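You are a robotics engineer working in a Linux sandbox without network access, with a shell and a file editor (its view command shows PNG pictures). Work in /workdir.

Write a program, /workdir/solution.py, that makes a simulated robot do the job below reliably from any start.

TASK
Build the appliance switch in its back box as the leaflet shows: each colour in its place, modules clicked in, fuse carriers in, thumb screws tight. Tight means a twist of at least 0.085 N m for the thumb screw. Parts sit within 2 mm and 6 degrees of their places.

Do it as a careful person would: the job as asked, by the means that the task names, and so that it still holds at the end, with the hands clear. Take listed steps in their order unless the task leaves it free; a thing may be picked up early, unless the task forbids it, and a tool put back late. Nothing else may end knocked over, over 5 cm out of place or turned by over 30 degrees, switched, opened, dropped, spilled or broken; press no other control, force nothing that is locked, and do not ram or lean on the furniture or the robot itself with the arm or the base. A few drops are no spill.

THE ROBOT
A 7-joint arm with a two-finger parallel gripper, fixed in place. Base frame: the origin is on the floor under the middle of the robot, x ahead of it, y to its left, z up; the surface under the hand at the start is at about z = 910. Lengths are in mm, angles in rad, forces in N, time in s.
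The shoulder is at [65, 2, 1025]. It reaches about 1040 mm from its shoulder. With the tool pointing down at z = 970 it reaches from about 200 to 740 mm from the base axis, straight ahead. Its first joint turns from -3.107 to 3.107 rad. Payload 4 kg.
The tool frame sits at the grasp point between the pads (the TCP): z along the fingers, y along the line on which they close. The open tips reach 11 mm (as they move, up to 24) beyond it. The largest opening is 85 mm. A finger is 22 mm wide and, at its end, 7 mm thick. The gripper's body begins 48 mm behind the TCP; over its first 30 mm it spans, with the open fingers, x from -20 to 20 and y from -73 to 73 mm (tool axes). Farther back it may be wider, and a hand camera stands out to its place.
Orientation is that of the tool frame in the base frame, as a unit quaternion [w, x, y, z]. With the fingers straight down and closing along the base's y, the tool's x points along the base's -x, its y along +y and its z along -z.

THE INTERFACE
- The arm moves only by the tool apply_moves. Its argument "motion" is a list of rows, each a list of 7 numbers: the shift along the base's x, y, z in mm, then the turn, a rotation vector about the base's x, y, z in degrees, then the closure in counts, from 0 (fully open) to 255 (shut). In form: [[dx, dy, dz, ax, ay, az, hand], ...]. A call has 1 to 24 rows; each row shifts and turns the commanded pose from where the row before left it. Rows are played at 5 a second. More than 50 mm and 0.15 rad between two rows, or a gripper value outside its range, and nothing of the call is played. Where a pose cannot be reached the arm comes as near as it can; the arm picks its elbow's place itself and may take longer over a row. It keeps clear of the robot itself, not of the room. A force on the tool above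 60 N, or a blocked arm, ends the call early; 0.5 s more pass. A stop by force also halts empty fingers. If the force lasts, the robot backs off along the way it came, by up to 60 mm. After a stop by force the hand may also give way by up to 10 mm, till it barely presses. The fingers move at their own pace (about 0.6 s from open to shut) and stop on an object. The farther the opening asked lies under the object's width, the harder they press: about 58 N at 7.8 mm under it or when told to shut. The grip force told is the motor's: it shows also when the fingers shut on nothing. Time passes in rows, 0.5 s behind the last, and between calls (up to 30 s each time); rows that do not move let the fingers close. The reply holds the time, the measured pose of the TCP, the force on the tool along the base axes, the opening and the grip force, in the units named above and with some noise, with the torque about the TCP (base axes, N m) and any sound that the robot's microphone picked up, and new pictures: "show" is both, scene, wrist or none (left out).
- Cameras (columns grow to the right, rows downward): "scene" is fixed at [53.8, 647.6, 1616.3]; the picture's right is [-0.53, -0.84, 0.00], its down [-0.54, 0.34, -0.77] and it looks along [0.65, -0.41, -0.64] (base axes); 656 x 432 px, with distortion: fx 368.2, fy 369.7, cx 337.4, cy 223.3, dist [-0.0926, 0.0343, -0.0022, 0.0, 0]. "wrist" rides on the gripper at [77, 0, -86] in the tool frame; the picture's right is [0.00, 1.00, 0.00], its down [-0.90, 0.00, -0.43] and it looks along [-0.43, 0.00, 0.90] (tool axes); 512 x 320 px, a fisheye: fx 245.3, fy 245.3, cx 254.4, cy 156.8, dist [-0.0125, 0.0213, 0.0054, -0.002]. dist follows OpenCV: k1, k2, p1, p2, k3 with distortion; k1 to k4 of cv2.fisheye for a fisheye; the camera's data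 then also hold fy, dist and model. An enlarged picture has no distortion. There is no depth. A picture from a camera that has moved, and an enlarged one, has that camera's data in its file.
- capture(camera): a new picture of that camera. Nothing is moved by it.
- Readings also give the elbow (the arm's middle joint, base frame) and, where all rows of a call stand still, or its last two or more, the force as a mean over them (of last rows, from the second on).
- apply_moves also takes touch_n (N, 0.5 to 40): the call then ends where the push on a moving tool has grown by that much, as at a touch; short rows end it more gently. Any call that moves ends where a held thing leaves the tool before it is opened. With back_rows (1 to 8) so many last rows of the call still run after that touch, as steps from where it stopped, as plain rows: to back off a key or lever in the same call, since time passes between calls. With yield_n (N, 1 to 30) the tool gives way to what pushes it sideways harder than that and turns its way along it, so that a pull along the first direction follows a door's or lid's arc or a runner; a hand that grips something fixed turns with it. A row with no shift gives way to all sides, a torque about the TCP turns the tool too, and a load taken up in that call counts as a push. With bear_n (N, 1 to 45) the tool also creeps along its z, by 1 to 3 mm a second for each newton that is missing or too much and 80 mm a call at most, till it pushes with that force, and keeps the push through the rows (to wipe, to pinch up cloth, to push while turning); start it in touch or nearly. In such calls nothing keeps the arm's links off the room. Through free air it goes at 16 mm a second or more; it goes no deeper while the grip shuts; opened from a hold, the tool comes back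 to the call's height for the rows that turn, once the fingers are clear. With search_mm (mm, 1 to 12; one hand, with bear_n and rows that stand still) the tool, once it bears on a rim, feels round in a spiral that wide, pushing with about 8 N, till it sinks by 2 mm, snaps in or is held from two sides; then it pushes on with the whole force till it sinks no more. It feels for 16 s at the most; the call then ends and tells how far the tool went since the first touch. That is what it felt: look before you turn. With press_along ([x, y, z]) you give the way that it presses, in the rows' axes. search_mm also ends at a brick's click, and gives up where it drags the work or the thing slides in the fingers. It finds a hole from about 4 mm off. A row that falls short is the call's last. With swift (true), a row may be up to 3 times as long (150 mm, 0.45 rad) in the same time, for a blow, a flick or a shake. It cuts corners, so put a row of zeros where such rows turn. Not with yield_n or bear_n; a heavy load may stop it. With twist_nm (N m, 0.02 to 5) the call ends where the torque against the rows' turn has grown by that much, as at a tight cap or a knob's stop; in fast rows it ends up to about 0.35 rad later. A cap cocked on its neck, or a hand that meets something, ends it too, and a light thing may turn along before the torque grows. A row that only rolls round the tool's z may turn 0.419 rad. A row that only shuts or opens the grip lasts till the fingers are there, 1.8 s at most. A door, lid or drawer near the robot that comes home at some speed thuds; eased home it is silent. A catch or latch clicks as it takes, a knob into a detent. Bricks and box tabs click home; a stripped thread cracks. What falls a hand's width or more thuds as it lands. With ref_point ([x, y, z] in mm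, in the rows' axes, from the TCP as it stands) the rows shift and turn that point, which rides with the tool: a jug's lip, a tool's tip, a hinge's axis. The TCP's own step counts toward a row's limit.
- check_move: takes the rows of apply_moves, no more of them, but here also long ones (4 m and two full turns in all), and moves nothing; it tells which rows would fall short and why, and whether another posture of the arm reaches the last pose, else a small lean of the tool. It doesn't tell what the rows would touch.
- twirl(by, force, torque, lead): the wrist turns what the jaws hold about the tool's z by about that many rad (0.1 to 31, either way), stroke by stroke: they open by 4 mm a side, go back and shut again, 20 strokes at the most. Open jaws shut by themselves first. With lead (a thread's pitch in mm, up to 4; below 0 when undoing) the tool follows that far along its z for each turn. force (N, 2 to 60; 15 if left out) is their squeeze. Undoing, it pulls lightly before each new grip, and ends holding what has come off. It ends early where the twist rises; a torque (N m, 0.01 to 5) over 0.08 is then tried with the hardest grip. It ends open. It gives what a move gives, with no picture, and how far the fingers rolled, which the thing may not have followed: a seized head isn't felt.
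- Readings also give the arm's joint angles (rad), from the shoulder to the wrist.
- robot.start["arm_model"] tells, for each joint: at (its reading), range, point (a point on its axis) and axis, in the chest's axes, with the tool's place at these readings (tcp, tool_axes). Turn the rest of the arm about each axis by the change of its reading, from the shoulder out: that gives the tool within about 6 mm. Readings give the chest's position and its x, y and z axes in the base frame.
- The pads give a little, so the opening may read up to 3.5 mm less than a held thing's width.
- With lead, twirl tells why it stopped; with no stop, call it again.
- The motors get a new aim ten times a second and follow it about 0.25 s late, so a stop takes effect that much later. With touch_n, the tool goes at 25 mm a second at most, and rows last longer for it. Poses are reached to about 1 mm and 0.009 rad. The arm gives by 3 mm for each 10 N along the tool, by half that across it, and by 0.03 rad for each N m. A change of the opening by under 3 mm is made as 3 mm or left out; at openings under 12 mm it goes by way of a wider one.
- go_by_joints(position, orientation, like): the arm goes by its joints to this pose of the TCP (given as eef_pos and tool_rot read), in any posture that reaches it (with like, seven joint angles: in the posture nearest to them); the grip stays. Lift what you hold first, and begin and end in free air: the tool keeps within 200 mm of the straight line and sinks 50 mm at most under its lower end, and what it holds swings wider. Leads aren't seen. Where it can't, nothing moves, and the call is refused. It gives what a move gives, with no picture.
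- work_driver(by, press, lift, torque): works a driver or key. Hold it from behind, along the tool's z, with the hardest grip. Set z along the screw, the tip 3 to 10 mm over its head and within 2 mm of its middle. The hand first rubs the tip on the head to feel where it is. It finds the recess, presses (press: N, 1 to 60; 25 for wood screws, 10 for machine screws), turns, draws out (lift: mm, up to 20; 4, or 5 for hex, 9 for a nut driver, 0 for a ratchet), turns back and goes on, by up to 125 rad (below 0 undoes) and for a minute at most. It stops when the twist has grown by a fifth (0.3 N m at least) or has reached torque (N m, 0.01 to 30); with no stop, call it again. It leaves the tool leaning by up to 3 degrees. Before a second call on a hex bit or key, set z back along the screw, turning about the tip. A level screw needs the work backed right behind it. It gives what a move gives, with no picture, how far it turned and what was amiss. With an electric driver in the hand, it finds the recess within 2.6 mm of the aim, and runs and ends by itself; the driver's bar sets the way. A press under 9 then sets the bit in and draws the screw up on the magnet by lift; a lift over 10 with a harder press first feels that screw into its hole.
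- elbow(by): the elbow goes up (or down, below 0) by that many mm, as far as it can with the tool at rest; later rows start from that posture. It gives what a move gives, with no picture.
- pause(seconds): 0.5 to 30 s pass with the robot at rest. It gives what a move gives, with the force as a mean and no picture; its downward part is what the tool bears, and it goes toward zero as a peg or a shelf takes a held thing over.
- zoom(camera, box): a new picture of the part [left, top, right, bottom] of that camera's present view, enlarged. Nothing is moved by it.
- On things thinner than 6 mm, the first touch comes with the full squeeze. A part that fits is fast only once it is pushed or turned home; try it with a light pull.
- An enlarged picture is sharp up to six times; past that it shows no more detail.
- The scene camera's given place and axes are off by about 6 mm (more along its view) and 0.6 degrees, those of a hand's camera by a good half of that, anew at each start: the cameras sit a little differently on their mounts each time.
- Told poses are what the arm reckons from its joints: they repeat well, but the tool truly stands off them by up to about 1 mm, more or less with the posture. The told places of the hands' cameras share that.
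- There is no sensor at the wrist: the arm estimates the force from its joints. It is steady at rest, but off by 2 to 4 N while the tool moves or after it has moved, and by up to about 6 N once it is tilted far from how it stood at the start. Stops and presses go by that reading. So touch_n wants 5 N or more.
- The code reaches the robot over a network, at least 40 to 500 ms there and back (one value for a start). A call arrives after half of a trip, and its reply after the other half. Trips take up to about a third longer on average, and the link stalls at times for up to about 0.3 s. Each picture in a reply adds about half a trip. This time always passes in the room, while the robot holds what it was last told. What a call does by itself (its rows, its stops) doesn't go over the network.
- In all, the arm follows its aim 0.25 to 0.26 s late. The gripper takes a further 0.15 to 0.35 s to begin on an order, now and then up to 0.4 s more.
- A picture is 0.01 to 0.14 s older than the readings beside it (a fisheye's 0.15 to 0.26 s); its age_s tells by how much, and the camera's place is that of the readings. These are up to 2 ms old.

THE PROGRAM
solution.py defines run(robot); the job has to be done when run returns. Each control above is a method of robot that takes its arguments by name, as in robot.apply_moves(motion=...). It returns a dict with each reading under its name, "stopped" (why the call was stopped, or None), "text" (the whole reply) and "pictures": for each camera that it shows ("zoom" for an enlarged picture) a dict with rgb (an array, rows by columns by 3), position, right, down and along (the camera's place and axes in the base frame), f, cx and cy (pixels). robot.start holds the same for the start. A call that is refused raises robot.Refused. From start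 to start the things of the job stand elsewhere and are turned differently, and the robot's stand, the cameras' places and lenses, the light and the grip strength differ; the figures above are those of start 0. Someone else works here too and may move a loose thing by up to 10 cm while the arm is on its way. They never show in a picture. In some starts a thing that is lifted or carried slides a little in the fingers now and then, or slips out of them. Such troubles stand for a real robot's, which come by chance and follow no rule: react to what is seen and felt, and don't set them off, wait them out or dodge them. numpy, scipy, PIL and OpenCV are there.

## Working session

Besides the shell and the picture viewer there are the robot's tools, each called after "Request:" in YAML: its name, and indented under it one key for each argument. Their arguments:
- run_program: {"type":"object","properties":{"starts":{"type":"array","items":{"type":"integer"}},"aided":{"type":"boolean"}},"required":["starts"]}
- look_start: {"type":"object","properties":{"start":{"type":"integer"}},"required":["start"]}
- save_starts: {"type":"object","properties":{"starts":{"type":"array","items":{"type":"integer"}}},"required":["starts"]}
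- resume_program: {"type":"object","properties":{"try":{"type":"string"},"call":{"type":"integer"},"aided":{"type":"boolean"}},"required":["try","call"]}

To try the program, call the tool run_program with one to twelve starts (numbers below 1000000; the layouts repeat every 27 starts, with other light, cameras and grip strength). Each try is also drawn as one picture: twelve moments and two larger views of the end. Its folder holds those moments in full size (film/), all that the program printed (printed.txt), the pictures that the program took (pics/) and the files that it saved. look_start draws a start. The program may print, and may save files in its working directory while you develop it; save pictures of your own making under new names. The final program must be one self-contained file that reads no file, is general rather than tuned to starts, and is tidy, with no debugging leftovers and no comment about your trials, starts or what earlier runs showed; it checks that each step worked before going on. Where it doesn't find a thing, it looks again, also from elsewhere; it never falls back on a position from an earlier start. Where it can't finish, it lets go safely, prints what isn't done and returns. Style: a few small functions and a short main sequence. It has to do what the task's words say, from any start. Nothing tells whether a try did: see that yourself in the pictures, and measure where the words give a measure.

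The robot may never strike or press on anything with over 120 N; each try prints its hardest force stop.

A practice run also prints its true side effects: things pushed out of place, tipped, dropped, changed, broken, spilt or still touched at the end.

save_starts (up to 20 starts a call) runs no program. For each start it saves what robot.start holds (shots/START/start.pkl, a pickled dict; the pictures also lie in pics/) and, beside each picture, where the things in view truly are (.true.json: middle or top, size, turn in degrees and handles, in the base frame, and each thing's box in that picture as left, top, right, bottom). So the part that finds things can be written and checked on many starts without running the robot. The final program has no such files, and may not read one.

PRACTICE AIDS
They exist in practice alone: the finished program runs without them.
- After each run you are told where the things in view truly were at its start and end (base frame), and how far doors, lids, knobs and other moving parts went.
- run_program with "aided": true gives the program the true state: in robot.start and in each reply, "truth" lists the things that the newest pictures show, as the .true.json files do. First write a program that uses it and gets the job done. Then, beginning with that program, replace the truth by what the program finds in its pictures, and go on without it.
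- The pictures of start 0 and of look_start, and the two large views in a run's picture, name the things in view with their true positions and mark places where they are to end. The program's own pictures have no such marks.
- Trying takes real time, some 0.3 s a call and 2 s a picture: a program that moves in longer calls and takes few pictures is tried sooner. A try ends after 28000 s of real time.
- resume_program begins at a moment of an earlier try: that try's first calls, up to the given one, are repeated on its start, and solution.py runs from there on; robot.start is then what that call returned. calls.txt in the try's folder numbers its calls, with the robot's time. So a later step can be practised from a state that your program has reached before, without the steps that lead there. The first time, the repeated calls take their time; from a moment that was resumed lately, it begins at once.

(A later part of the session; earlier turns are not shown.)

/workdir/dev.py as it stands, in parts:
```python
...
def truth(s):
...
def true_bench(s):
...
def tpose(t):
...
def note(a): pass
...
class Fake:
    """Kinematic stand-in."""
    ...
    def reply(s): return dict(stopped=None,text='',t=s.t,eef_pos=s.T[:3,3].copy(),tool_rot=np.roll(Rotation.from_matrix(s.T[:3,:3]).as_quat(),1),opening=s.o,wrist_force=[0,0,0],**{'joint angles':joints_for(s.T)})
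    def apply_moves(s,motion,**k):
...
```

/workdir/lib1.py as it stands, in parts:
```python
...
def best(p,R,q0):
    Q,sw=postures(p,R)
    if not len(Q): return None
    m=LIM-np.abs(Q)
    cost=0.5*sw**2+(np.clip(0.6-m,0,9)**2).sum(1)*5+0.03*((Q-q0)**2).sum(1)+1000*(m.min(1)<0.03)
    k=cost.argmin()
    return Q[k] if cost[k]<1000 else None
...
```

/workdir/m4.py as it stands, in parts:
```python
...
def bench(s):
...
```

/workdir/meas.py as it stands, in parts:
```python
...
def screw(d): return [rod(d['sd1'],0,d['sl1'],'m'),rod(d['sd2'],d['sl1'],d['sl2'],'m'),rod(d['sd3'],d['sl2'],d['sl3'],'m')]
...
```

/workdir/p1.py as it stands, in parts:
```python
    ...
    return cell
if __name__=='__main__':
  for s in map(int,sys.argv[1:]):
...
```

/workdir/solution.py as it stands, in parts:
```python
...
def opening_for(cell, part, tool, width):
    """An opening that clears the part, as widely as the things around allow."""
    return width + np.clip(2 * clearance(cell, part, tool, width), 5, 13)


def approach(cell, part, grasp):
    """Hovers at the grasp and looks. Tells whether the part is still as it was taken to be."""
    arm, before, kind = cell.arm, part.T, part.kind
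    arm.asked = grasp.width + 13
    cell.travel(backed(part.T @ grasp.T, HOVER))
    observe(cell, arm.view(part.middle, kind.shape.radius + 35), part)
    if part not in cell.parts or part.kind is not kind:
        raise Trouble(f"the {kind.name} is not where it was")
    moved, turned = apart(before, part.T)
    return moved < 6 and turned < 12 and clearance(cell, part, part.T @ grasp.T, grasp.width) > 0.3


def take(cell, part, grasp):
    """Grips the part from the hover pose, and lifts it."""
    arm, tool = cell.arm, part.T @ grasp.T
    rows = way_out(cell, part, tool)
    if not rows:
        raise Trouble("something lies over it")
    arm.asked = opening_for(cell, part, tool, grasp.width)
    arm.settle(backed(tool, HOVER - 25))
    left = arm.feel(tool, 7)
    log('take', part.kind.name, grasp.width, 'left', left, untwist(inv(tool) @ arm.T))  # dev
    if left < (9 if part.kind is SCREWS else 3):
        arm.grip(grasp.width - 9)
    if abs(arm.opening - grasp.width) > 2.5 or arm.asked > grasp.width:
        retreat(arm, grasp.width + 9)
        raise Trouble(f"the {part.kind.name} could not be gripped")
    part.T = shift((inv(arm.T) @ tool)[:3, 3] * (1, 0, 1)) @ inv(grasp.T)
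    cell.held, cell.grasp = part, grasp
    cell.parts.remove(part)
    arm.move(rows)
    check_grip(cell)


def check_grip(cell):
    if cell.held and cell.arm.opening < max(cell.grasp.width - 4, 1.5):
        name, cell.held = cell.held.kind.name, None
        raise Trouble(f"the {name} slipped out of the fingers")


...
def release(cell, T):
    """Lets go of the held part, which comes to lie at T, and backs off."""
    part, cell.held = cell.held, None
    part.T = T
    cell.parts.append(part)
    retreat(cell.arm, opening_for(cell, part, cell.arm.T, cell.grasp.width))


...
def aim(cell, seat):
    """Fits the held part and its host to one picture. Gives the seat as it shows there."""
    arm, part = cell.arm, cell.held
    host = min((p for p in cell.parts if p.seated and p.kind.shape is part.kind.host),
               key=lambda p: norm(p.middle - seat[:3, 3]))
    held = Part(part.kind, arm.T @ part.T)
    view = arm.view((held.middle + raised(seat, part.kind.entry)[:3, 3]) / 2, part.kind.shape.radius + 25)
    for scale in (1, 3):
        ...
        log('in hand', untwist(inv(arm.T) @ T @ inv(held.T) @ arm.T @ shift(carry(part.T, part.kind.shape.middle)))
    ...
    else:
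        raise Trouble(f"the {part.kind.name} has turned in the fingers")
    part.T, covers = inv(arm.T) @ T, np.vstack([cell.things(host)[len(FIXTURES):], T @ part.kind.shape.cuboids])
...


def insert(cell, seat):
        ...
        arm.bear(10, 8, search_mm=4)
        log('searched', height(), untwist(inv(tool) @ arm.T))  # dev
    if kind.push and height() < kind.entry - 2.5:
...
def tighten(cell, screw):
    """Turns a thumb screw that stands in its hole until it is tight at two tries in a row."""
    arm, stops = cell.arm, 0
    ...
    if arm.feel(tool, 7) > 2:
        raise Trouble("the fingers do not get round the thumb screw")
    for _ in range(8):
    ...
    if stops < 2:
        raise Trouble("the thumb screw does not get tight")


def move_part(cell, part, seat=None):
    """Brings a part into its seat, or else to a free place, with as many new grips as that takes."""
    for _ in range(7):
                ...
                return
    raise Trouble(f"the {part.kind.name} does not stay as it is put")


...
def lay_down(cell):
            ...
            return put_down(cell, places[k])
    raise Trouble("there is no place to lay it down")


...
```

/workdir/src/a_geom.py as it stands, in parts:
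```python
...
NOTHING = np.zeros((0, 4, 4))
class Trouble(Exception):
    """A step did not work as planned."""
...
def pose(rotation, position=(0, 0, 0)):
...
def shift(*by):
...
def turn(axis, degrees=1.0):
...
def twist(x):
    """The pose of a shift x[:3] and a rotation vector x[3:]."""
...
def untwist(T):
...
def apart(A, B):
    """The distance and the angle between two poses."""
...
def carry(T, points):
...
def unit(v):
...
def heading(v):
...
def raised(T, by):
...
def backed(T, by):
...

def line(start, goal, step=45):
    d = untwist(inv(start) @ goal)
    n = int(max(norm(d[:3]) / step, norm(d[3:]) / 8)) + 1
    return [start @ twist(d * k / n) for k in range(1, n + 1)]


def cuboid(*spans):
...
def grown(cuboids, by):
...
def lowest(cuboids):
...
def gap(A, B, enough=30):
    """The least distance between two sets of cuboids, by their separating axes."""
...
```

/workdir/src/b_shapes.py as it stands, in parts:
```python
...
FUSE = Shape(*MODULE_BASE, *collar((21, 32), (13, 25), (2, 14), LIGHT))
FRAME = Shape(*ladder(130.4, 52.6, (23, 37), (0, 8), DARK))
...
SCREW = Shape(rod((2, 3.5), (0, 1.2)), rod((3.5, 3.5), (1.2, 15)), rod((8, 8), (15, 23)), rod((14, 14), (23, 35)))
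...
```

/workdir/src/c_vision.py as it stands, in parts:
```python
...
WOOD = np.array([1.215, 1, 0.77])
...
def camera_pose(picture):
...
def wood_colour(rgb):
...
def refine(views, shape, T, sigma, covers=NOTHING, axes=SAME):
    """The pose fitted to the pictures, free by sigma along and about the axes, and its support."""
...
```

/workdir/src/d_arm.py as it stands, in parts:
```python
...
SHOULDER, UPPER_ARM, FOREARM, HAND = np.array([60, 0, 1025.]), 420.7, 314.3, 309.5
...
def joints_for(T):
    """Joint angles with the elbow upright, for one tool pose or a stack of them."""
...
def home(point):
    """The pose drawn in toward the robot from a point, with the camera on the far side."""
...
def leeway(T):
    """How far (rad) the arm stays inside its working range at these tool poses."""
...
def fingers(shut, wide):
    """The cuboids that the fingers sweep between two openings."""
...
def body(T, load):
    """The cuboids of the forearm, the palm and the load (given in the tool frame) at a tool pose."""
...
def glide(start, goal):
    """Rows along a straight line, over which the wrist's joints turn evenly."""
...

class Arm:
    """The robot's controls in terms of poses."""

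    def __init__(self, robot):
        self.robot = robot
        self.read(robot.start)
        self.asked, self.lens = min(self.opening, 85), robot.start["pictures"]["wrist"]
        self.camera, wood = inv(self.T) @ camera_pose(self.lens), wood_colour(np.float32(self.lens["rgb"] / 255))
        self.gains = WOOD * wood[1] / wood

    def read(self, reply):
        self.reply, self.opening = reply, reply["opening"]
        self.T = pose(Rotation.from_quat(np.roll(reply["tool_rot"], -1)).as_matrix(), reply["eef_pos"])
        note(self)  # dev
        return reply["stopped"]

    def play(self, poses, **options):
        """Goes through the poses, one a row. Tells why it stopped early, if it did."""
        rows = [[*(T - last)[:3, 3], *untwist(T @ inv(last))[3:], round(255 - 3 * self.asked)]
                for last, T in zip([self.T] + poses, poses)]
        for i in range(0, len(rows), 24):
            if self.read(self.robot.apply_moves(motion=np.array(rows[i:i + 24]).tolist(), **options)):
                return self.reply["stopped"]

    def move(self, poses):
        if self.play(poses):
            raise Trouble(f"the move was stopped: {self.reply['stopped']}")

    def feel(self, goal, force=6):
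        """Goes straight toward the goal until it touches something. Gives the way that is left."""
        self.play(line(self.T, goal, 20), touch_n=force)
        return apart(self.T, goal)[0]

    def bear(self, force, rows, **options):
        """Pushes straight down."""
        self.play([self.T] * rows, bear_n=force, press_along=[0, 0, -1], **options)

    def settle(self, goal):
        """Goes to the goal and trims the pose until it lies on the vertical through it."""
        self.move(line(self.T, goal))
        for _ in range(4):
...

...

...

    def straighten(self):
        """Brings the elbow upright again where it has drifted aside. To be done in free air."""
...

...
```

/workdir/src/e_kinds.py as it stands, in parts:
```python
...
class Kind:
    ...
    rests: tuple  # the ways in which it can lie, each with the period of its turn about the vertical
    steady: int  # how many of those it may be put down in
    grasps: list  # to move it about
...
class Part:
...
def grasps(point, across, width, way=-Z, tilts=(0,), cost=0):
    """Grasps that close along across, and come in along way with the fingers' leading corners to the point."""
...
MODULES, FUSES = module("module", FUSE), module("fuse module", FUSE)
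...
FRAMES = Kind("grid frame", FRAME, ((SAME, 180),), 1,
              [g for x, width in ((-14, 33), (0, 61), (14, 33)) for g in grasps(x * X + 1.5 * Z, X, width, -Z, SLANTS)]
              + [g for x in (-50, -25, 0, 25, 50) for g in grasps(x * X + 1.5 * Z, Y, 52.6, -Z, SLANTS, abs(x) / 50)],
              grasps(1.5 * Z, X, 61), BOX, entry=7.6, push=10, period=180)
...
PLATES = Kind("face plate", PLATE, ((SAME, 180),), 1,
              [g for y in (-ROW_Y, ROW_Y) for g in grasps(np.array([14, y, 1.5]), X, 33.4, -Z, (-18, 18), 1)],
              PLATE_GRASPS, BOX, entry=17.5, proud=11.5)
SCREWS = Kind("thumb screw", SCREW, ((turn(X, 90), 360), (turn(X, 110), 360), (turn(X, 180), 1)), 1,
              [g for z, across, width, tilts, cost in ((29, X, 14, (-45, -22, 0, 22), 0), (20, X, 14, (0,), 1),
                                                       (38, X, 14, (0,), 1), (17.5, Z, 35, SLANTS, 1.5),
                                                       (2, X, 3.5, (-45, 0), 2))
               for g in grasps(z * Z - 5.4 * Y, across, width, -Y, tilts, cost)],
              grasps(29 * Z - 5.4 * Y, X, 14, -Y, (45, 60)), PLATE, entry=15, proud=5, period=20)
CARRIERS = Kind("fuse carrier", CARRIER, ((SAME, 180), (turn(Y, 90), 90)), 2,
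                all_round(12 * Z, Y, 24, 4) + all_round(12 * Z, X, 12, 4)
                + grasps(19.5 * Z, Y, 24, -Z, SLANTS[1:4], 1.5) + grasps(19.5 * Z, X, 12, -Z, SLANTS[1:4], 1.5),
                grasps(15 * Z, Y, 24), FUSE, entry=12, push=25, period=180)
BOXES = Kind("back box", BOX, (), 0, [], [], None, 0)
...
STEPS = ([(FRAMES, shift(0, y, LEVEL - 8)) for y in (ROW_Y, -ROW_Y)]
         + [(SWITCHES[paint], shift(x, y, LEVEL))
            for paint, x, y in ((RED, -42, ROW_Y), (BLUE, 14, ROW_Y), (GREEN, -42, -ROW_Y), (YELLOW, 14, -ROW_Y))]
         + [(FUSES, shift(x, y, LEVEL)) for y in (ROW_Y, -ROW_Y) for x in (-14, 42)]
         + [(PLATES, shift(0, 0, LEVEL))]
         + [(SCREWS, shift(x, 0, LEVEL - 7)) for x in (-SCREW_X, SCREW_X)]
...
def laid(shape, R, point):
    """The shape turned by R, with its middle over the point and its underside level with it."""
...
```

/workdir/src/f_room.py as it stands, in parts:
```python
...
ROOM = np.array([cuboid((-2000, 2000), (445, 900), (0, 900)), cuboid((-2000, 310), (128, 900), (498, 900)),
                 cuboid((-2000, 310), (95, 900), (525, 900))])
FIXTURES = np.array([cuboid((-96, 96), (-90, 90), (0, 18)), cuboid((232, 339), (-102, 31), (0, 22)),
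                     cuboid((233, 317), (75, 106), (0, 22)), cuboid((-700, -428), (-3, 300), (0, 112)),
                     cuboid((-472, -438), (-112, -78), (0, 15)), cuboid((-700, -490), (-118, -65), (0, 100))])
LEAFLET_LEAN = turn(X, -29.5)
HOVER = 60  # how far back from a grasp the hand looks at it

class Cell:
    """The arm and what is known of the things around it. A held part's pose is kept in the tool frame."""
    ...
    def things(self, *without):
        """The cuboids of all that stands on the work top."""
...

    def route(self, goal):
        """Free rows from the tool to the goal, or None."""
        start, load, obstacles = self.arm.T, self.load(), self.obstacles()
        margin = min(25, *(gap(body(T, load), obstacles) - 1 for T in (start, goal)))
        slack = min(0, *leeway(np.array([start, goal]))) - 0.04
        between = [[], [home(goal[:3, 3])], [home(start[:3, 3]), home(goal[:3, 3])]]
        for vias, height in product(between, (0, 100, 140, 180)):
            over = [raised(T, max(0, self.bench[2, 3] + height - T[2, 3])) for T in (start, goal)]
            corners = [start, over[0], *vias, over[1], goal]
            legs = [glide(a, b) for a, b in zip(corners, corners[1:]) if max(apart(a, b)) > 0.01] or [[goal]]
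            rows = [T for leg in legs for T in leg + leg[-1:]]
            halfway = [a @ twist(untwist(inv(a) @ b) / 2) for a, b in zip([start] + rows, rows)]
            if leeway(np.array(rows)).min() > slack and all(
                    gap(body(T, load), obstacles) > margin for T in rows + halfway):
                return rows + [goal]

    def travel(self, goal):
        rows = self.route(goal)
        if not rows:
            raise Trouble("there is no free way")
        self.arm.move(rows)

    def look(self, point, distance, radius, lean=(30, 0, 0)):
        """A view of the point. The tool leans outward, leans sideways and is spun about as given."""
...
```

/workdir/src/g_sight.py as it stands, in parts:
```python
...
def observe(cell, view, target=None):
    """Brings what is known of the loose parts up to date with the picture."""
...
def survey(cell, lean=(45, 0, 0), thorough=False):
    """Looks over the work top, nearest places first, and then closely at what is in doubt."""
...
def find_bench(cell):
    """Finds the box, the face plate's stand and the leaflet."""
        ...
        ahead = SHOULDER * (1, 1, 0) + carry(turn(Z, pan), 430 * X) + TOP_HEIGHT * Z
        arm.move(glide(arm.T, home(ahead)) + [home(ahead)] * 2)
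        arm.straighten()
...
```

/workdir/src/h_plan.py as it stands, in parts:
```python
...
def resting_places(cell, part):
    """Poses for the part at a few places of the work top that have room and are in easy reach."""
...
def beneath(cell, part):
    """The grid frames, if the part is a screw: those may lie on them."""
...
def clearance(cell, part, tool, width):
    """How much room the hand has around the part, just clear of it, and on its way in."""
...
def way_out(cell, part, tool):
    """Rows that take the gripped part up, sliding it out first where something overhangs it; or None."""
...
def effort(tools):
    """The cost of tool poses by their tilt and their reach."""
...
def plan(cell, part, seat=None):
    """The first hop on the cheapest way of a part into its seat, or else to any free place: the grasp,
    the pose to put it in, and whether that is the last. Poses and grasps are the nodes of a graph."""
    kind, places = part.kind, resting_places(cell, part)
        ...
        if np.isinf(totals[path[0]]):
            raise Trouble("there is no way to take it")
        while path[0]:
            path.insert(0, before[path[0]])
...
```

View /workdir/v/a.png

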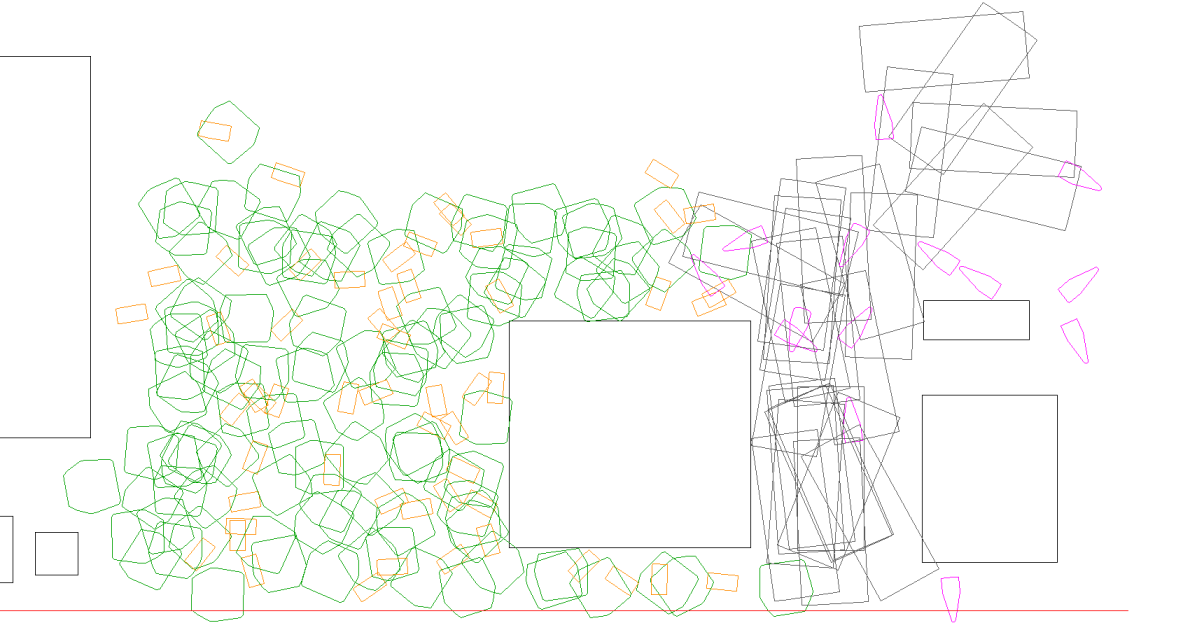

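```bash
cd /workdir && cp -r src old/src_016 && python3 - <<'E'
import re
def sub(f,a,b,c=1):
    s=open(f).read(); assert s.count(a)>=1,(f,a); open(f,'w').write(s.replace(a,b) if c==0 else s.replace(a,b,c))
f='src/a_geom.py'
sub(f,'''def line(start, goal, step=45):
    d = untwist(inv(start) @ goal)
    n = int(max(norm(d[:3]) / step, norm(d[3:]) / 8)) + 1
    return [start @ twist(d * k / n) for k in range(1, n + 1)]
''','''def between(A, B, share):
    return A @ twist(share * untwist(inv(A) @ B))


def line(start, goal, step=45):
    distance, angle = apart(start, goal)
    n = int(max(distance / step, angle / 8)) + 1
    return [between(start, goal, k / n) for k in range(1, n + 1)]
''')
f='src/d_arm.py'
s=open(f).read()
a=s.index('class Arm:'); b=s.index('    def straighten(self)')
s=s[:a]+'''class Arm:
    """The robot's controls in terms of poses. T is the measured pose of the tool, aim the commanded one."""

    def __init__(self, robot):
        self.robot = robot
        self.read(robot.start)
        self.asked, self.lens = min(self.opening, 85), robot.start["pictures"]["wrist"]
        self.camera, wood = inv(self.T) @ camera_pose(self.lens), wood_colour(np.float32(self.lens["rgb"] / 255))
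        self.gains = WOOD * wood[1] / wood

    def read(self, reply):
        self.reply, self.opening = reply, reply["opening"]
        self.T = self.aim = pose(Rotation.from_quat(np.roll(reply["tool_rot"], -1)).as_matrix(), reply["eef_pos"])
        note(self)  # dev
        return reply["stopped"]

    def play(self, poses, **options):
        """Goes through the poses, one a row. Tells why it stopped early, if it did."""
        rows = [[*(T - last)[:3, 3], *untwist(T @ inv(last))[3:], round(255 - 3 * self.asked)]
                for last, T in zip([self.aim] + poses, poses)]
        for i in range(0, len(rows), 24):
            if self.read(self.robot.apply_moves(motion=np.array(rows[i:i + 24]).tolist(), **options)):
                return self.reply["stopped"]
        if "bear_n" not in options and max(apart(self.T, poses[-1])) < 2.5:
            self.aim = between(poses[-1], self.T, 0.35)

    def move(self, poses):
        if self.play(poses):
            raise Trouble(f"the move was stopped: {self.reply['stopped']}")

    def slide(self, goal, step=20):
        self.move(line(self.aim, goal, step))

    def feel(self, goal, force=6):
        """Goes straight toward the goal until it touches something. Gives the way that is left."""
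        self.play(line(self.aim, goal, 20), touch_n=force)
        return apart(self.T, goal)[0]

    def bear(self, force, rows, **options):
        """Pushes straight down. Tells whether something was heard to snap in."""
        self.play([self.aim] * rows, bear_n=force, press_along=[0, 0, -1], **options)
        return "snap" in self.reply["text"]

    def grip(self, opening):
        self.asked = min(max(opening, 0), 85)
        self.play([self.aim])

    def unwind(self):
        """Spins the hand to the middle of its range."""
        for _ in range(2):
            self.slide(self.aim @ turn(Z, np.degrees(self.reply["joint angles"][6]) * 0.9))

'''+s[b:]
open(f,'w').write(s)
f='src/f_room.py'
s=open(f).read()
a=s.index('    def route(self, goal)'); b=s.index('    def travel(self')
s=s[:a]+'''    def route(self, goal):
        """Rows from the tool to the goal: the simplest way with ample room, else the roomiest; or None."""
        start, load, obstacles = self.arm.aim, self.load(), self.obstacles()
        ends, best = [(T, gap(body(T, load), obstacles)) for T in (start, goal)], (0.7, None)
        slack = min(0, *leeway(np.array([start, goal]))) - 0.04
        for rows in ways(start, goal, self.bench[2, 3]):
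            if leeway(np.array(rows)).min() < slack:
                continue
            lack = 0
            for T in rows + [between(a, b, 0.5) for a, b in zip([start] + rows, rows)]:
                need = min(25, *(room + 0.2 * norm((T - end)[:3, 3]) for end, room in ends))
                lack = max(lack, (need - 1 - gap(body(T, load), obstacles)) / max(need, 2))
                if lack >= best[0]:
                    break
            else:
                best = lack, rows + [goal]
                if lack < 0.3:
                    break
        return best[1]

'''+s[b:]
s=s.replace('''class Cell:''','''def ways(start, goal, level):
    """Ways between two tool poses, as rows: straight, over the things, and round by the robot's side."""
    inward = [shift(-150 * unit((T[:3, 3] - SHOULDER) * (1, 1, 0))) for T in (start, goal)]
    for detour, height in product(range(5), (0, 100, 125, 80, 150, 190)):
        a, b = (raised(T, max(0, level + height - T[2, 3])) for T in (start, goal))
        vias = ([], [inward[0] @ a], [inward[1] @ b], [inward[0] @ a, inward[1] @ b],
                [home(start[:3, 3]), home(goal[:3, 3])])[detour]
        corners = [start, a, *vias, b, goal]
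        legs = [glide(*pair) for pair in zip(corners, corners[1:]) if max(apart(*pair)) > 0.01] or [[goal]]
        yield [T for leg in legs for T in leg + leg[-1:]]


class Cell:''')
s=s.replace('''    def look(self, point''','''    def rise(self):
        """Lifts the tool clear of the things on the work top, as far as the cabinet above allows."""
        rows = line(self.arm.aim, raised(self.arm.aim, max(0, self.bench[2, 3] + 140 - self.arm.aim[2, 3])), 15)
        self.arm.play([T for T in rows if gap(body(T, NOTHING), self.bench @ ROOM) > 8] or [self.arm.aim])

    def look(self, point''')
open(f,'w').write(s)
sub('src/g_sight.py','glide(arm.T, home(ahead))','glide(arm.aim, home(ahead))')
sub('src/h_plan.py','''            raise Trouble("there is no way to take it")
''','''            return None
''')
sub('src/h_plan.py','''the pose to put it in, and whether that is the last. Poses and grasps are the nodes of a graph."""''','''the pose to put it in, and whether that is the last; or None. Poses and grasps are the nodes of a graph."""''')
E
cat > src/i_work.py <<'E'
# ---------------------------------------------------------------- handling

def opening_for(cell, part, tool, width):
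    """An opening that clears the part, as widely as the things around allow."""
    return width + np.clip(2 * clearance(cell, part, tool, width), 5, 13)


def approach(cell, part, grasp):
    """Hovers at the grasp and looks. Tells whether the part is still as it was taken to be."""
    arm, before, kind = cell.arm, part.T, part.kind
    arm.asked = grasp.width + 13
    cell.travel(backed(part.T @ grasp.T, HOVER))
    observe(cell, arm.view(part.middle, kind.shape.radius + 35), part)
    if part not in cell.parts or part.kind is not kind:
        raise Trouble(f"the {kind.name} is not where it was")
    moved, turned = apart(before, part.T)
    return moved < 6 and turned < 12 and clearance(cell, part, part.T @ grasp.T, grasp.width) > 0.3


def take(cell, part, grasp):
    """Grips the part from the hover pose, and lifts it."""
    arm, tool = cell.arm, part.T @ grasp.T
    rows = way_out(cell, part, tool)
    if not rows:
        raise Trouble(f"something lies over the {part.kind.name}")
    arm.asked = opening_for(cell, part, tool, grasp.width)
    arm.slide(backed(tool, HOVER - 20), 10)
    left = arm.feel(tool, 7)
    log('take', part.kind.name, grasp.width, 'left', left, untwist(inv(tool) @ arm.T))  # dev
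    if left < (9 if part.kind is SCREWS else 3):
        arm.grip(grasp.width - 9)
    if abs(arm.opening - grasp.width) > 2.5 or arm.asked > grasp.width:
        retreat(arm, grasp.width + 9)
        raise Trouble(f"the {part.kind.name} could not be gripped")
    part.T = shift((inv(arm.T) @ tool)[:3, 3] * (1, 0, 1)) @ inv(grasp.T)
    cell.held, cell.grasp = part, grasp
    cell.parts.remove(part)
    arm.move(rows)
    check_grip(cell)


def check_grip(cell):
    if cell.held and cell.arm.opening < max(cell.grasp.width - 4, 1.5):
        name, cell.held = cell.held.kind.name, None
        raise Trouble(f"the {name} slipped out of the fingers")


def retreat(arm, opening):
    arm.grip(opening)
    arm.slide(backed(arm.aim, HOVER))


def release(cell, T):
    """Lets go of the held part, which comes to lie at T, and backs off."""
    part, cell.held = cell.held, None
    part.T = T
    cell.parts.append(part)
    retreat(cell.arm, opening_for(cell, part, cell.arm.T, cell.grasp.width))


def put_down(cell, T):
    arm, tool = cell.arm, T @ inv(cell.held.T)
    cell.travel(raised(tool, 30))
    left = arm.feel(raised(tool, -4))
    if left > 8:
        left = arm.feel(raised(tool, -4), 9)
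    log('put down', cell.held.kind.name, left - 4, untwist(inv(cell.bench) @ T))  # dev
    check_grip(cell)
    release(cell, T)


def lay_down(cell):
    places = np.array(resting_places(cell, cell.held))
    tools = places @ inv(cell.held.T)
    for k in effort(tools).argsort():
        if clearance(cell, cell.held, tools[k], cell.grasp.width) > 2 and np.isfinite(effort(tools[k])):
            return put_down(cell, places[k])
    raise Trouble("there is no place to lay it down")


def line_up(cell, seat):
    """Holds the part over its seat, and fits it and its host to one picture. Gives the seat as it shows there."""
    arm, part, shape = cell.arm, cell.held, cell.held.kind.shape
    host = min((p for p in cell.parts if p.seated and p.kind.shape is part.kind.host),
               key=lambda p: norm(p.middle - seat[:3, 3]))
    cell.travel(raised(seat, part.kind.entry + 20) @ inv(part.T))
    check_grip(cell)
    held = arm.T @ part.T
    view = arm.view((carry(held, shape.middle) + raised(seat, part.kind.entry)[:3, 3]) / 2, shape.radius + 25)
    T, support = max((refine([view], shape, backed(arm.T, -slid) @ part.T, (size, 0.2, size, 0.3, 1.5 * size, 0.3), axes=arm.T)
                      for slid, size in ((0, 1), (0, 3), (4, 2))), key=lambda result: result[1])
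    log('in hand', carry(inv(arm.T) @ T, shape.middle) - carry(part.T, shape.middle), untwist(inv(arm.T) @ T @ inv(part.T))[3:], support)  # dev
    if support < 0.45:
        raise Trouble(f"the {part.kind.name} has turned in the fingers")
    part.T, covers = inv(arm.T) @ T, np.vstack([cell.things(host)[len(FIXTURES):], T @ shape.cuboids])
    T, support = refine([view], host.kind.shape, host.T, (0.8, 0.8, 0.4, 0.1, 0.1, 0.4), grown(covers, -0.3), cell.bench)
    log('host', untwist(inv(seat) @ T @ inv(host.T) @ seat), support)  # dev
    return T @ inv(host.T) @ seat if support > 0.3 else seat


def push_in(cell, tool):
    """Lowers the held part until the tool is at this pose, feeling for the hole. Tells whether it got there."""
    arm, kind, snapped = cell.arm, cell.held.kind, False

    def height():
        check_grip(cell)
        return arm.T[2, 3] - tool[2, 3]

    arm.slide(raised(tool, kind.entry + 12))
    arm.feel(raised(tool, -2))
    log('touch', height(), untwist(inv(tool) @ arm.T))  # dev
    if height() < kind.proud + 1 and not kind.push:
        return True
    if height() > 1.5:
        arm.bear(min(kind.push, 12) or 6, 5)
        log('bore', height())  # dev
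    if height() > kind.entry - 2.5:
        arm.bear(10, 8, search_mm=4)
        log('searched', height(), untwist(inv(tool) @ arm.T))  # dev
    if kind.push and height() < kind.entry - 2.5:
        snapped = arm.bear(kind.push, 12)
        log('pushed', height(), untwist(inv(tool) @ arm.T), snapped)  # dev
    arm.bear(2, 5)
    return snapped or height() < kind.proud + 2.5


def insert(cell, seat):
    """Puts the held part into its seat and lets go."""
    arm, part = cell.arm, cell.held
    for _ in range(3):
        if push_in(cell, line_up(cell, seat) @ inv(part.T)):
            part.seated = True
            return release(cell, seat)
        arm.slide(raised(arm.aim, 25), 10)
    raise Trouble(f"the {part.kind.name} does not go in")


def blocker(cell, part):
    """The nearest loose part that can be moved away from this one."""
    others = sorted(cell.loose, key=lambda other: gap(part.cuboids, other.cuboids, 90))
    for other in others:
        if other is not part and other.kind is not PLATES and gap(part.cuboids, other.cuboids, 90) < 90 and plan(cell, other):
            return other
    raise Trouble(f"there is no way to take the {part.kind.name}")


def move_part(cell, part, seat=None):
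    """Brings a part into its seat, or else to a free place, with as many new grips as that takes."""
    for _ in range(9):
        hop = plan(cell, part, seat)
        if not hop:
            move_part(cell, blocker(cell, part))
            continue
        grasp, T, last = hop
        if not approach(cell, part, grasp):
            continue
        riders = [p for p in cell.loose if part in beneath(cell, p) and gap(p.cuboids, part.cuboids) < 2]
        if riders:
            move_part(cell, riders[0])
            continue
        take(cell, part, grasp)
        if last and seat is not None:
            return insert(cell, raised(T, -part.kind.proud - 1))
        put_down(cell, T)
        if last:
            return
    raise Trouble(f"the {part.kind.name} does not stay as it is put")


# ---------------------------------------------------------------- securing

def from_above(point, width):
    """The upright tool pose with the finger tips at the point and the wrist nearest to the middle of its range."""
    tools = [shift(point) @ turn(Z, angle) @ grasps(0 * Z, Y, width)[0].T for angle in range(0, 360, 15)]
    return min(tools, key=lambda T: abs(joints_for(T)[6]))


def standing(cell, part):
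    """How far a part that was put in stands above its seat, by a picture. It is struck off if it is not there."""
    shape, covers = part.kind.shape, grown(cell.things(part), -0.3)
    for lean in ((0, 0, 0), (0, 0, 90), (0, 0, -90)):
        view = cell.look(part.middle, 150 + shape.radius / 2, shape.radius + 25, lean)
        T, support = max((refine([view], shape, raised(part.T, z), (0.8, 0.8, 2, 1, 1, 0.6), covers) for z in (0, 5, 10)),
                         key=lambda result: result[1])
        log('stands', part.kind.name, untwist(inv(part.T) @ T), support)  # dev
        if support > 0.5:
            return T[2, 3] - part.T[2, 3]
    cell.parts.remove(part)
    raise Trouble(f"the {part.kind.name} is not in its place")


def press_home(cell, part):
    """Presses on the middle of the part's top with the shut fingers."""
    arm = cell.arm
    tool = from_above(carry(part.T, part.kind.shape.corners[:, 2].max() * Z), 0)
    tool = min((pose(part.T[:3, :3], tool[:3, 3]) @ turn(Z, angle) @ turn(X, 180) for angle in range(0, 360, 90)),
               key=lambda T: apart(T, tool)[1])
    arm.asked = 0
    cell.travel(raised(tool, 35))
    arm.feel(raised(tool, -2))
    arm.bear(max(part.kind.push, 15), 12)
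    log('pressed', arm.T[2, 3] - tool[2, 3])  # dev
    arm.slide(raised(arm.aim, HOVER))


def tighten(cell, screw):
    """Turns a thumb screw that stands in its hole until it is tight at two tries in a row."""
    arm, tool, stops = cell.arm, from_above(carry(screw.T, (27 + standing(cell, screw)) * Z), 14), 0
    arm.asked = 26
    cell.travel(backed(tool, 30))
    if arm.feel(tool, 7) > 2:
        raise Trouble("the fingers do not get round the thumb screw")
    for _ in range(8):
        stopped = arm.read(arm.robot.twirl(by=12.5, force=15, torque=0.13, lead=0.8))
        stops = stops + 1 if stopped and "twist" in stopped else 0
        log('twirled', stops, arm.T[2, 3] - tool[2, 3])  # dev
        if stops == 2:
            break
    arm.asked = arm.opening
    arm.slide(raised(arm.aim, HOVER))
    arm.unwind()
    arm.straighten()
    if stops < 2:
        raise Trouble("the thumb screw does not get tight")


def secure(cell, part):
    """Presses or screws home a part that was put in, until a picture shows it in its seat."""
    home_it = tighten if part.kind is SCREWS else press_home
    if part.kind.proud:
        home_it(cell, part)
    if standing(cell, part) > 1.6:
        home_it(cell, part)
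        if standing(cell, part) > 2:
            raise Trouble(f"the {part.kind.name} does not go home")
E
cat > src/j_main.py <<'E'
# ---------------------------------------------------------------- the job

def get_clear(cell):
    """Lifts the hand, and lays down what it still holds."""
    cell.rise()
    with suppress(Trouble):
        check_grip(cell)
    if cell.held:
        lay_down(cell)
    cell.arm.straighten()


def choose(cell, kind, seat, attempt):
    """The part for a seat: the one that is in it already, else one of the nearest."""
    parts = sorted(cell.parts, key=lambda part: norm((part.T - seat)[:3, 3]))
    if parts[0].kind is kind and parts[0].seated and norm((parts[0].T - seat)[:3, 3]) < 1:
        return parts[0]
    parts = [part for part in parts if part.kind is kind and not part.seated]
    if not parts:
        raise Trouble(f"no {kind.name} was found")
    return parts[attempt // 2 % len(parts)]


def fit_part(cell, kind, seat):
    """Does one step of the leaflet, and tries again where something goes wrong."""
    for attempt in range(10):
        try:
            if attempt:
                get_clear(cell)
                cell.arm.asked = 85
                survey(cell, (45, 0, (-60, 0, 60)[attempt % 3]))
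            part = choose(cell, kind, seat, attempt)
            if not part.seated:
                move_part(cell, part, seat)
            return secure(cell, part)
        except Trouble as trouble:
            last = trouble
            log('TROUBLE', trouble)  # dev
    raise last


def run(robot):
    cell, steps = Cell(robot), list(STEPS)
    try:
        find_bench(cell)
        survey(cell, thorough=True)
        while steps:
            fit_part(cell, steps[0][0], cell.bench @ steps[0][1])
            steps.pop(0)
    except Trouble as trouble:
        print(f"Stopped, as {trouble}. Not fitted:", ", ".join(kind.name for kind, _ in steps))
    with suppress(Trouble):
        get_clear(cell)
E
cat > oracle.py <<'E'
"""Kinematic run of the whole job with perfect perception: tests planning and routing."""
from dev import *
import dev, random
G=dev.__dict__
def setup(s,seed=None):
    cell=Cell(Fake(s)); cell.bench=B=true_bench(s); cell.parts=[Part(BOXES,B,True)]
    cell.leaflet=shift(-45,240,0)@LEAFLET_LEAN@cuboid((-222,222),(-6,40),(0,312))
    src=s if seed is None else seed%14
    M=B@inv(true_bench(src))
    for t in truth(src):
        k=[k for k,_ in STEPS if k.name in t['name']]
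        if not k: continue
        sh,T=tpose(t); k=k[0]; T=M@T
        low=carry(T,sh.corners)[:,2].min()-910
        T=shift(0,0,(22 if k is PLATES else low if k is SCREWS and low>2 else 0)-low)@T
        if seed is not None and k.host in (FRAME,FUSE): T=shift(carry(T,sh.middle))@turn(Z,random.Random(seed+len(cell.parts)).uniform(0,360))@shift(-carry(T,sh.middle))@T
        cell.parts.append(Part(k,T,False,True))
    r=random.Random(seed or s)
    while True:
        T=laid(SCREW,turn(Z,r.uniform(0,360))@turn(X,90),carry(B,(r.uniform(60,370),r.uniform(-130,230),0)))
        if gap(T@SCREW.cuboids,cell.things())>3: break
    cell.parts.append(Part(SCREWS,T,False,True))
    for p in cell.loose:
        if gap(p.cuboids,(B@cell.leaflet)[None])<3: cell.leaflet=shift(0,60,0)@cell.leaflet
    cell.arm.robot.T=home(B[:3,3]); cell.arm.read(cell.arm.robot.reply())
    return cell
def grip(self,o):
    self.asked=min(max(o,0),85); self.play([self.aim]); w=getattr(self,'width',0); self.opening=max(self.opening,w)
_read=Arm.read
def read(self,r):
    x=_read(self,r); c=G.get('CELL')
    if c and c.held: self.opening=max(self.opening,c.grasp.width)
    return x
Arm.read=read; Arm.grip=grip
_take=take
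def take2(cell,part,grasp):
    cell.arm.width=grasp.width; HOPS.append(part.kind.name[:3]); _take(cell,part,grasp); cell.arm.width=0
G['take']=take2; G['observe']=lambda *a:None; G['refine']=lambda v,s,T,*a,**k:(T,.8)
Fake.twirl=lambda s,**k:dict(s.reply(),stopped='twist')
Arm.view=lambda *a:None
HOPS=[]; OUT=[]
def log(*a):
    if a[0]=='TROUBLE': OUT.append(str(a[1]))
G['log']=log
_route=Cell.route
def job(s,seed=None):
    cell=setup(s,seed); HOPS.clear(); t0=time.time(); bad=[]
    for kind,seat in STEPS:
        OUT.clear(); seat=cell.bench@seat
        try: fit_part(cell,kind,seat)
        except Trouble as e:
            p=min((p for p in cell.loose if p.kind is kind),key=lambda p:norm(p.middle-seat[:3,3]),default=None)
            bad.append(f"FAIL {kind.name} {carry(inv(cell.bench),p.middle).round()[:2] if p else ''} r{norm((p.middle-SHOULDER)[:2]) if p else 0:.0f} {set(OUT)}")
            if cell.held: cell.held=None
            if p: cell.parts.remove(p)
            cell.parts.append(Part(kind,seat,True)); continue
        if OUT: bad.append(f"{kind.name} {len(OUT)} {set(OUT)}")
    print(s,seed,'hops',len(HOPS),'sim',round(cell.arm.robot.t),'cpu',round(time.time()-t0),*bad,sep=' ',flush=True)
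if __name__=='__main__':
    for a in sys.argv[1:]:
        job(*map(int,a.split(',')))
E
(python3 oracle.py 0 1 2 3 4 5 6 > /tmp/o1.txt 2>&1 & python3 oracle.py 7 8 9 10 11 12 13 > /tmp/o2.txt 2>&1; wait); cut -c1-400 /tmp/o1.txt /tmp/o2.txt | tail -30
```

```text
Still running in the background as job /tmp/bash_jobs.1000/a445cc2e4cd4 (pid 4179).
```

```bash
cut -c1-400 /tmp/o1.txt /tmp/o2.txt | tail -30; nproc; top -bn1 | head -12
```

```text
0 None hops 96 sim 1486 cpu 210 fuse module 2 {'there is no place to look from'} fuse module 2 {'there is no place to look from'} FAIL thumb screw [218.  16.] r450 {'there is no place to look from'} FAIL thumb screw  r0 {'no thumb screw was found'} FAIL fuse carrier [-220.  -20.] r511 {'the fuse carrier does not stay as it is put', 'there is no way to take the fuse carrier'} FAIL fuse carrier [-37
1 None hops 27 sim 705 cpu 28 fuse module 2 {'there is no place to look from'} fuse module 2 {'there is no place to look from'} FAIL thumb screw [358. 120.] r689 {'there is no place to look from'} FAIL thumb screw  r0 {'no thumb screw was found'} FAIL fuse carrier [-140. -100.] r483 {'there is no way to take the fuse carrier'} FAIL fuse carrier [-316.  138.] r777 {'there is no way to take the fuse
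2 None hops 39 sim 875 cpu 47 fuse module 2 {'there is no place to look from'} FAIL thumb screw [319. 135.] r627 {'there is no place to look from'} FAIL thumb screw  r0 {'no thumb screw was found'} FAIL fuse carrier [  -6. -116.] r385 {'the fuse carrier does not stay as it is put', 'there is no way to take the fuse carrier'} FAIL fuse carrier [160. -80.] r389 {'there is no way to take the fuse car
3 None hops 85 sim 1415 cpu 156 fuse module 2 {'there is no place to look from'} fuse module 2 {'there is no place to look from'} FAIL thumb screw [369.  39.] r596 {'there is no place to look from'} FAIL thumb screw  r0 {'no thumb screw was found'} FAIL fuse carrier [-180.  -60.] r420 {'the fuse carrier does not stay as it is put', 'there is no way to take the fuse carrier'} FAIL fuse carrier [-26
4 None hops 28 sim 743 cpu 31 fuse module 2 {'there is no place to look from'} FAIL thumb screw [308. 145.] r634 {'there is no place to look from'} FAIL thumb screw  r0 {'no thumb screw was found'} FAIL fuse carrier [-180.  -80.] r510 {'there is no way to take the fuse carrier'} FAIL fuse carrier [-330.  240.] r856 {'there is no way to take the fuse carrier'}
7 None hops 97 sim 1572 cpu 165 fuse module 2 {'there is no place to look from'} fuse module 2 {'there is no place to look from'} FAIL thumb screw [200. 252.] r572 {'there is no place to look from'} FAIL thumb screw  r0 {'no thumb screw was found'} FAIL fuse carrier [-160.    0.] r520 {'there is no way to take the fuse carrier', 'the fuse carrier does not stay as it is put'} FAIL fuse carrier [-29
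8 None hops 27 sim 706 cpu 25 fuse module 2 {'there is no place to look from'} fuse module 2 {'there is no place to look from'} FAIL thumb screw [358. -85.] r562 {'there is no place to look from'} FAIL thumb screw  r0 {'no thumb screw was found'} FAIL fuse carrier [ 56. 174.] r695 {'there is no way to take the fuse carrier'} FAIL fuse carrier [-308.  -74.] r542 {'there is no way to take the fuse c
9 None hops 101 sim 1601 cpu 167 fuse module 2 {'there is no place to look from'} fuse module 2 {'there is no place to look from'} FAIL thumb screw [176. -80.] r472 {'there is no place to look from'} FAIL thumb screw  r0 {'no thumb screw was found'} FAIL fuse carrier [160. -80.] r467 {'the fuse carrier does not stay as it is put', 'there is no way to take the fuse carrier'} FAIL fuse carrier [-240
10 None hops 26 sim 690 cpu 36 FAIL grid frame  r0 {'there is no free way'} fuse module 2 {'there is no place to look from'} fuse module 2 {'there is no place to look from'} FAIL thumb screw [312. 166.] r682 {'there is no place to look from'} FAIL thumb screw  r0 {'no thumb screw was found'} FAIL fuse carrier [-258.  134.] r622 {'there is no way to take the fuse carrier'} FAIL fuse carrier [-395. 
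11 None hops 31 sim 757 cpu 28 fuse module 2 {'there is no place to look from'} fuse module 2 {'there is no place to look from'} FAIL thumb screw [234. 203.] r758 {'there is no place to look from'} FAIL thumb screw  r0 {'no thumb screw was found'} FAIL fuse carrier [ 32. 172.] r692 {'there is no way to take the fuse carrier'} FAIL fuse carrier [-113.  156.] r684 {'there is no way to take the fuse 
12 None hops 30 sim 763 cpu 29 fuse module 2 {'there is no place to look from'} FAIL thumb screw [356.  72.] r598 {'there is no place to look from'} FAIL thumb screw  r0 {'no thumb screw was found'} FAIL fuse carrier [ 26. 206.] r679 {'there is no way to take the fuse carrier'} FAIL fuse carrier [-187.   78.] r617 {'there is no way to take the fuse carrier'}
13 None hops 26 sim 706 cpu 25 fuse module 2 {'there is no place to look from'} fuse module 2 {'there is no place to look from'} FAIL thumb screw [358. 202.] r805 {'there is no place to look from'} FAIL thumb screw  r0 {'no thumb screw was found'} FAIL fuse carrier [  23. -116.] r404 {'there is no way to take the fuse carrier'} FAIL fuse carrier [-222.  122.] r679 {'there is no way to take the fus
2
top - 01:26:29 up  4:16,  0 users,  load average: 1.17, 1.43, 0.85
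Tasks: 75 total, 2 running, 73 sleep, 0 d-sleep, 0 stopped, 0 zombie
%Cpu(s): 51.2 us,  2.3 sy,  0.0 ni, 46.5 id,  0.0 wa,  0.0 hi,  0.0 si,  0.0 st 
MiB Mem :   3987.2 total,   3709.7 free,    332.0 used,    139.1 buff/cache     
MiB Swap:      0.0 total,      0.0 free,      0.0 used.   3655.2 avail Mem 

  PID USER      PR  NI    VIRT    RES    SHR S  %CPU  %MEM     TIME+ COMMAND
 4187 agent     20   0  583824 112588  55532 R 103.9   2.8   9:41.04 python3.13
    1 root      10 -10   66388  13504   9872 S   0.0   0.3   0:35.91 process_a+
    2 root      20   0       0      0      0 S   0.0   0.0   0:00.00 kthreadd
    3 root      20   0       0      0      0 S   0.0   0.0   0:00.00 pool_work+
    4 root       0 -20       0      0      0 I   0.0   0.0   0:00.00 kworker/R+
```

```bash
cd /workdir && pkill -f oracle.py; python3 - <<'E'
def sub(f,a,b):
    s=open(f).read(); assert s.count(a)==1,(f,a); open(f,'w').write(s.replace(a,b))
sub('src/i_work.py','150 + shape.radius / 2','175 + shape.radius / 3')
sub('src/e_kinds.py','grasps(15 * Z, Y, 24), FUSE','grasps(15 * Z, Y, 24) + grasps(15 * Z, X, 12), FUSE')
sub('oracle.py',"G['log']=log\n","G['log']=log; G['range']=lambda *a:__builtins__.range(*((3,) if a==(10,) else a))\n")
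E
(timeout 500 python3 oracle.py 0 1 2 3 4 5 6 > /tmp/o1.txt 2>&1 & timeout 500 python3 oracle.py 7 8 9 10 11 12 13 > /tmp/o2.txt 2>&1; wait); cut -c1-300 /tmp/o1.txt /tmp/o2.txt | tail -30
```

```text
0 None hops 29 sim 712 cpu 16
1 None hops 32 sim 760 cpu 20
2 None hops 32 sim 777 cpu 23
3 None hops 35 sim 827 cpu 28
4 None hops 30 sim 734 cpu 22 FAIL fuse carrier [-330.  240.] r856 {'there is no way to take the fuse carrier'}
5 None hops 29 sim 679 cpu 19 FAIL fuse module [-318.  240.] r822 {'there is no way to take the fuse module'}
6 None hops 50 sim 963 cpu 29 grid frame 2 {'the grid frame does not stay as it is put'}
7 None hops 29 sim 778 cpu 20
8 None hops 32 sim 758 cpu 20
9 None hops 33 sim 785 cpu 21
10 None hops 31 sim 738 cpu 24 FAIL grid frame  r0 {'there is no free way'}
11 None hops 36 sim 804 cpu 23
12 None hops 34 sim 806 cpu 27
13 None hops 31 sim 754 cpu 16
```

```bash
cd /workdir && cat > /tmp/e3.py <<'E'
from oracle import *
def why(cell,part):
    K=part.kind; Gs=K.finals+K.grasps; e=effort(part.T@np.array([g.T for g in Gs]))
    names=['TOP','wall','cab','handle','board','stand','holder','rack','r2','r3','leaflet']+[p.kind.name for p in cell.parts if p is not part for _ in p.cuboids]
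    obs=cell.obstacles(part)
    print(K.name,carry(inv(cell.bench),part.middle).round(),'yaw',heading((inv(cell.bench)@part.T)[:,1]).round(),'reachable',np.isfinite(e).sum())
    for g,x in zip(Gs,e):
        if np.isfinite(x):
            T=part.T@g.T; out=[]
            for nm,B in (('tips',T@fingers(g.width,g.width+5)),('body',body(T,NOTHING)),('hover',body(backed(T,60),NOTHING))):
                d=[(round(gap(B[i:i+1],obs[j:j+1]),1),i,names[j]) for i in range(len(B)) for j in range(len(obs)) if (j or nm!='tips')]; out.append((nm,)+min(d))
            print('  w',g.width,'tilt',round(np.degrees(np.arccos(-T[2,2]))),'low',round(lowest(T@fingers(g.width,g.width+5))-910,1),[o for o in out if o[1]<3])
if __name__=='__main__':
  for s,kind,xy in ((4,CARRIERS,(-330,240)),(5,FUSES,(-318,240))):
    cell=setup(s); p=min(cell.loose,key=lambda p:norm(carry(inv(cell.bench),p.middle)[:2]-xy)); why(cell,p)
  cell=setup(6)
  for p in cell.loose:
    if p.kind is FRAMES: print(carry(inv(cell.bench),p.middle).round(),bool(plan(cell,p,cell.bench@STEPS[0][1])))
  cell=setup(10)
  for p in cell.loose:
    if p.kind is FRAMES: print(carry(inv(cell.bench),p.middle).round(),gap(p.cuboids,(cell.bench@cell.leaflet)[None]))
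E
python3 /tmp/e3.py 2>&1 | cut -c1-200; python3 sheet.py v/a.png 2 656 shots/4/pics/*scene.png shots/5/pics/*scene.png shots/6/pics/*scene.png shots/10/pics/*scene.png
```

```text
fuse carrier [-330.  240.   12.] yaw 170.0 reachable 10
  w 24 tilt 72 low -1.9 [('body', np.float64(-53.2), 5, 'TOP'), ('hover', np.float64(-34.7), 5, 'TOP')]
  w 24 tilt 72 low -1.9 [('body', np.float64(-9.9), 3, 'blue switch'), ('hover', np.float64(-6.7), 1, 'rack')]
  w 24 tilt 58 low -3.2 [('body', np.float64(-25.3), 5, 'TOP'), ('hover', np.float64(-16.1), 5, 'blue switch')]
  w 24 tilt 58 low -3.2 [('hover', np.float64(-4.4), 1, 'rack')]
  w 24 tilt 45 low -3.6 [('body', np.float64(2.7), 5, 'TOP'), ('hover', np.float64(2.3), 1, 'rack')]
  w 24 tilt 45 low -3.6 [('hover', np.float64(2.3), 1, 'rack')]
  w 12 tilt 58 low -3.2 [('tips', np.float64(-3.8), 6, 'leaflet'), ('body', np.float64(-44.4), 1, 'leaflet'), ('hover', np.float64(-21.1), 1, 'leaflet')]
  w 12 tilt 58 low -3.2 [('tips', np.float64(-3.8), 2, 'leaflet'), ('body', np.float64(-44.4), 1, 'leaflet'), ('hover', np.float64(-21.1), 1, 'leaflet')]
  w 12 tilt 72 low -1.9 [('tips', np.float64(-4.3), 7, 'leaflet'), ('body', np.float64(-52.0), 1, 'leaflet'), ('hover', np.float64(-34.2), 1, 'leaflet')]
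  w 12 tilt 72 low -1.9 [('tips', np.float64(-4.3), 3, 'leaflet'), ('body', np.float64(-53.2), 5, 'TOP'), ('hover', np.float64(-34.7), 5, 'TOP')]
fuse module [-318.  240.   13.] yaw -42.0 reachable 8
  w 36.0 tilt 32 low 2.8 [('tips', np.float64(-1.1), 7, 'leaflet')]
  w 36.0 tilt 32 low 2.8 [('tips', np.float64(-1.1), 3, 'leaflet')]
  w 36.0 tilt 45 low 2.8 [('tips', np.float64(-2.0), 7, 'leaflet')]
  w 36.0 tilt 45 low 2.8 [('tips', np.float64(-2.0), 3, 'leaflet')]
  w 36.0 tilt 45 low -5.7 [('tips', np.float64(-2.0), 7, 'leaflet')]
  w 36.0 tilt 45 low -5.7 [('tips', np.float64(-2.0), 3, 'leaflet'), ('body', np.float64(0.7), 5, 'TOP')]
  w 36.0 tilt 58 low -5.3 [('tips', np.float64(-4.7), 7, 'leaflet'), ('body', np.float64(-4.5), 2, 'green switch')]
  w 36.0 tilt 58 low -5.3 [('tips', np.float64(-4.7), 3, 'leaflet'), ('body', np.float64(-27.1), 5, 'TOP')]
Traceback (most recent call last):
  File "/tmp/e3.py", line 18, in <module>
    if p.kind is FRAMES: print(carry(inv(cell.bench),p.middle).round(),bool(plan(cell,p,cell.bench@STEPS[0][1])))
                                                                            ~~~~^^^^^^^^^^^^^^^^^^^^^^^^^^^^^^^
  File "/workdir/src/h_plan.py", line 51, in plan
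    kind, places = part.kind, resting_places(cell, part)
                              ~~~~~~~~~~~~~~^^^^^^^^^^^^
  File "/workdir/src/h_plan.py", line 6, in resting_places
    points = carry(cell.bench, [(x, y, 0) for x in range(-380, 201, 20) for y in range(-80, 201, 20)])
                                                   ~~~~~^^^^^^^^^^^^^^^
  File "/workdir/oracle.py", line 44, in <lambda>
    G['log']=log; G['range']=lambda *a:__builtins__.range(*((3,) if a==(10,) else a))
                                       ^^^^^^^^^^^^^^^^^^
AttributeError: 'dict' object has no attribute 'range'
```

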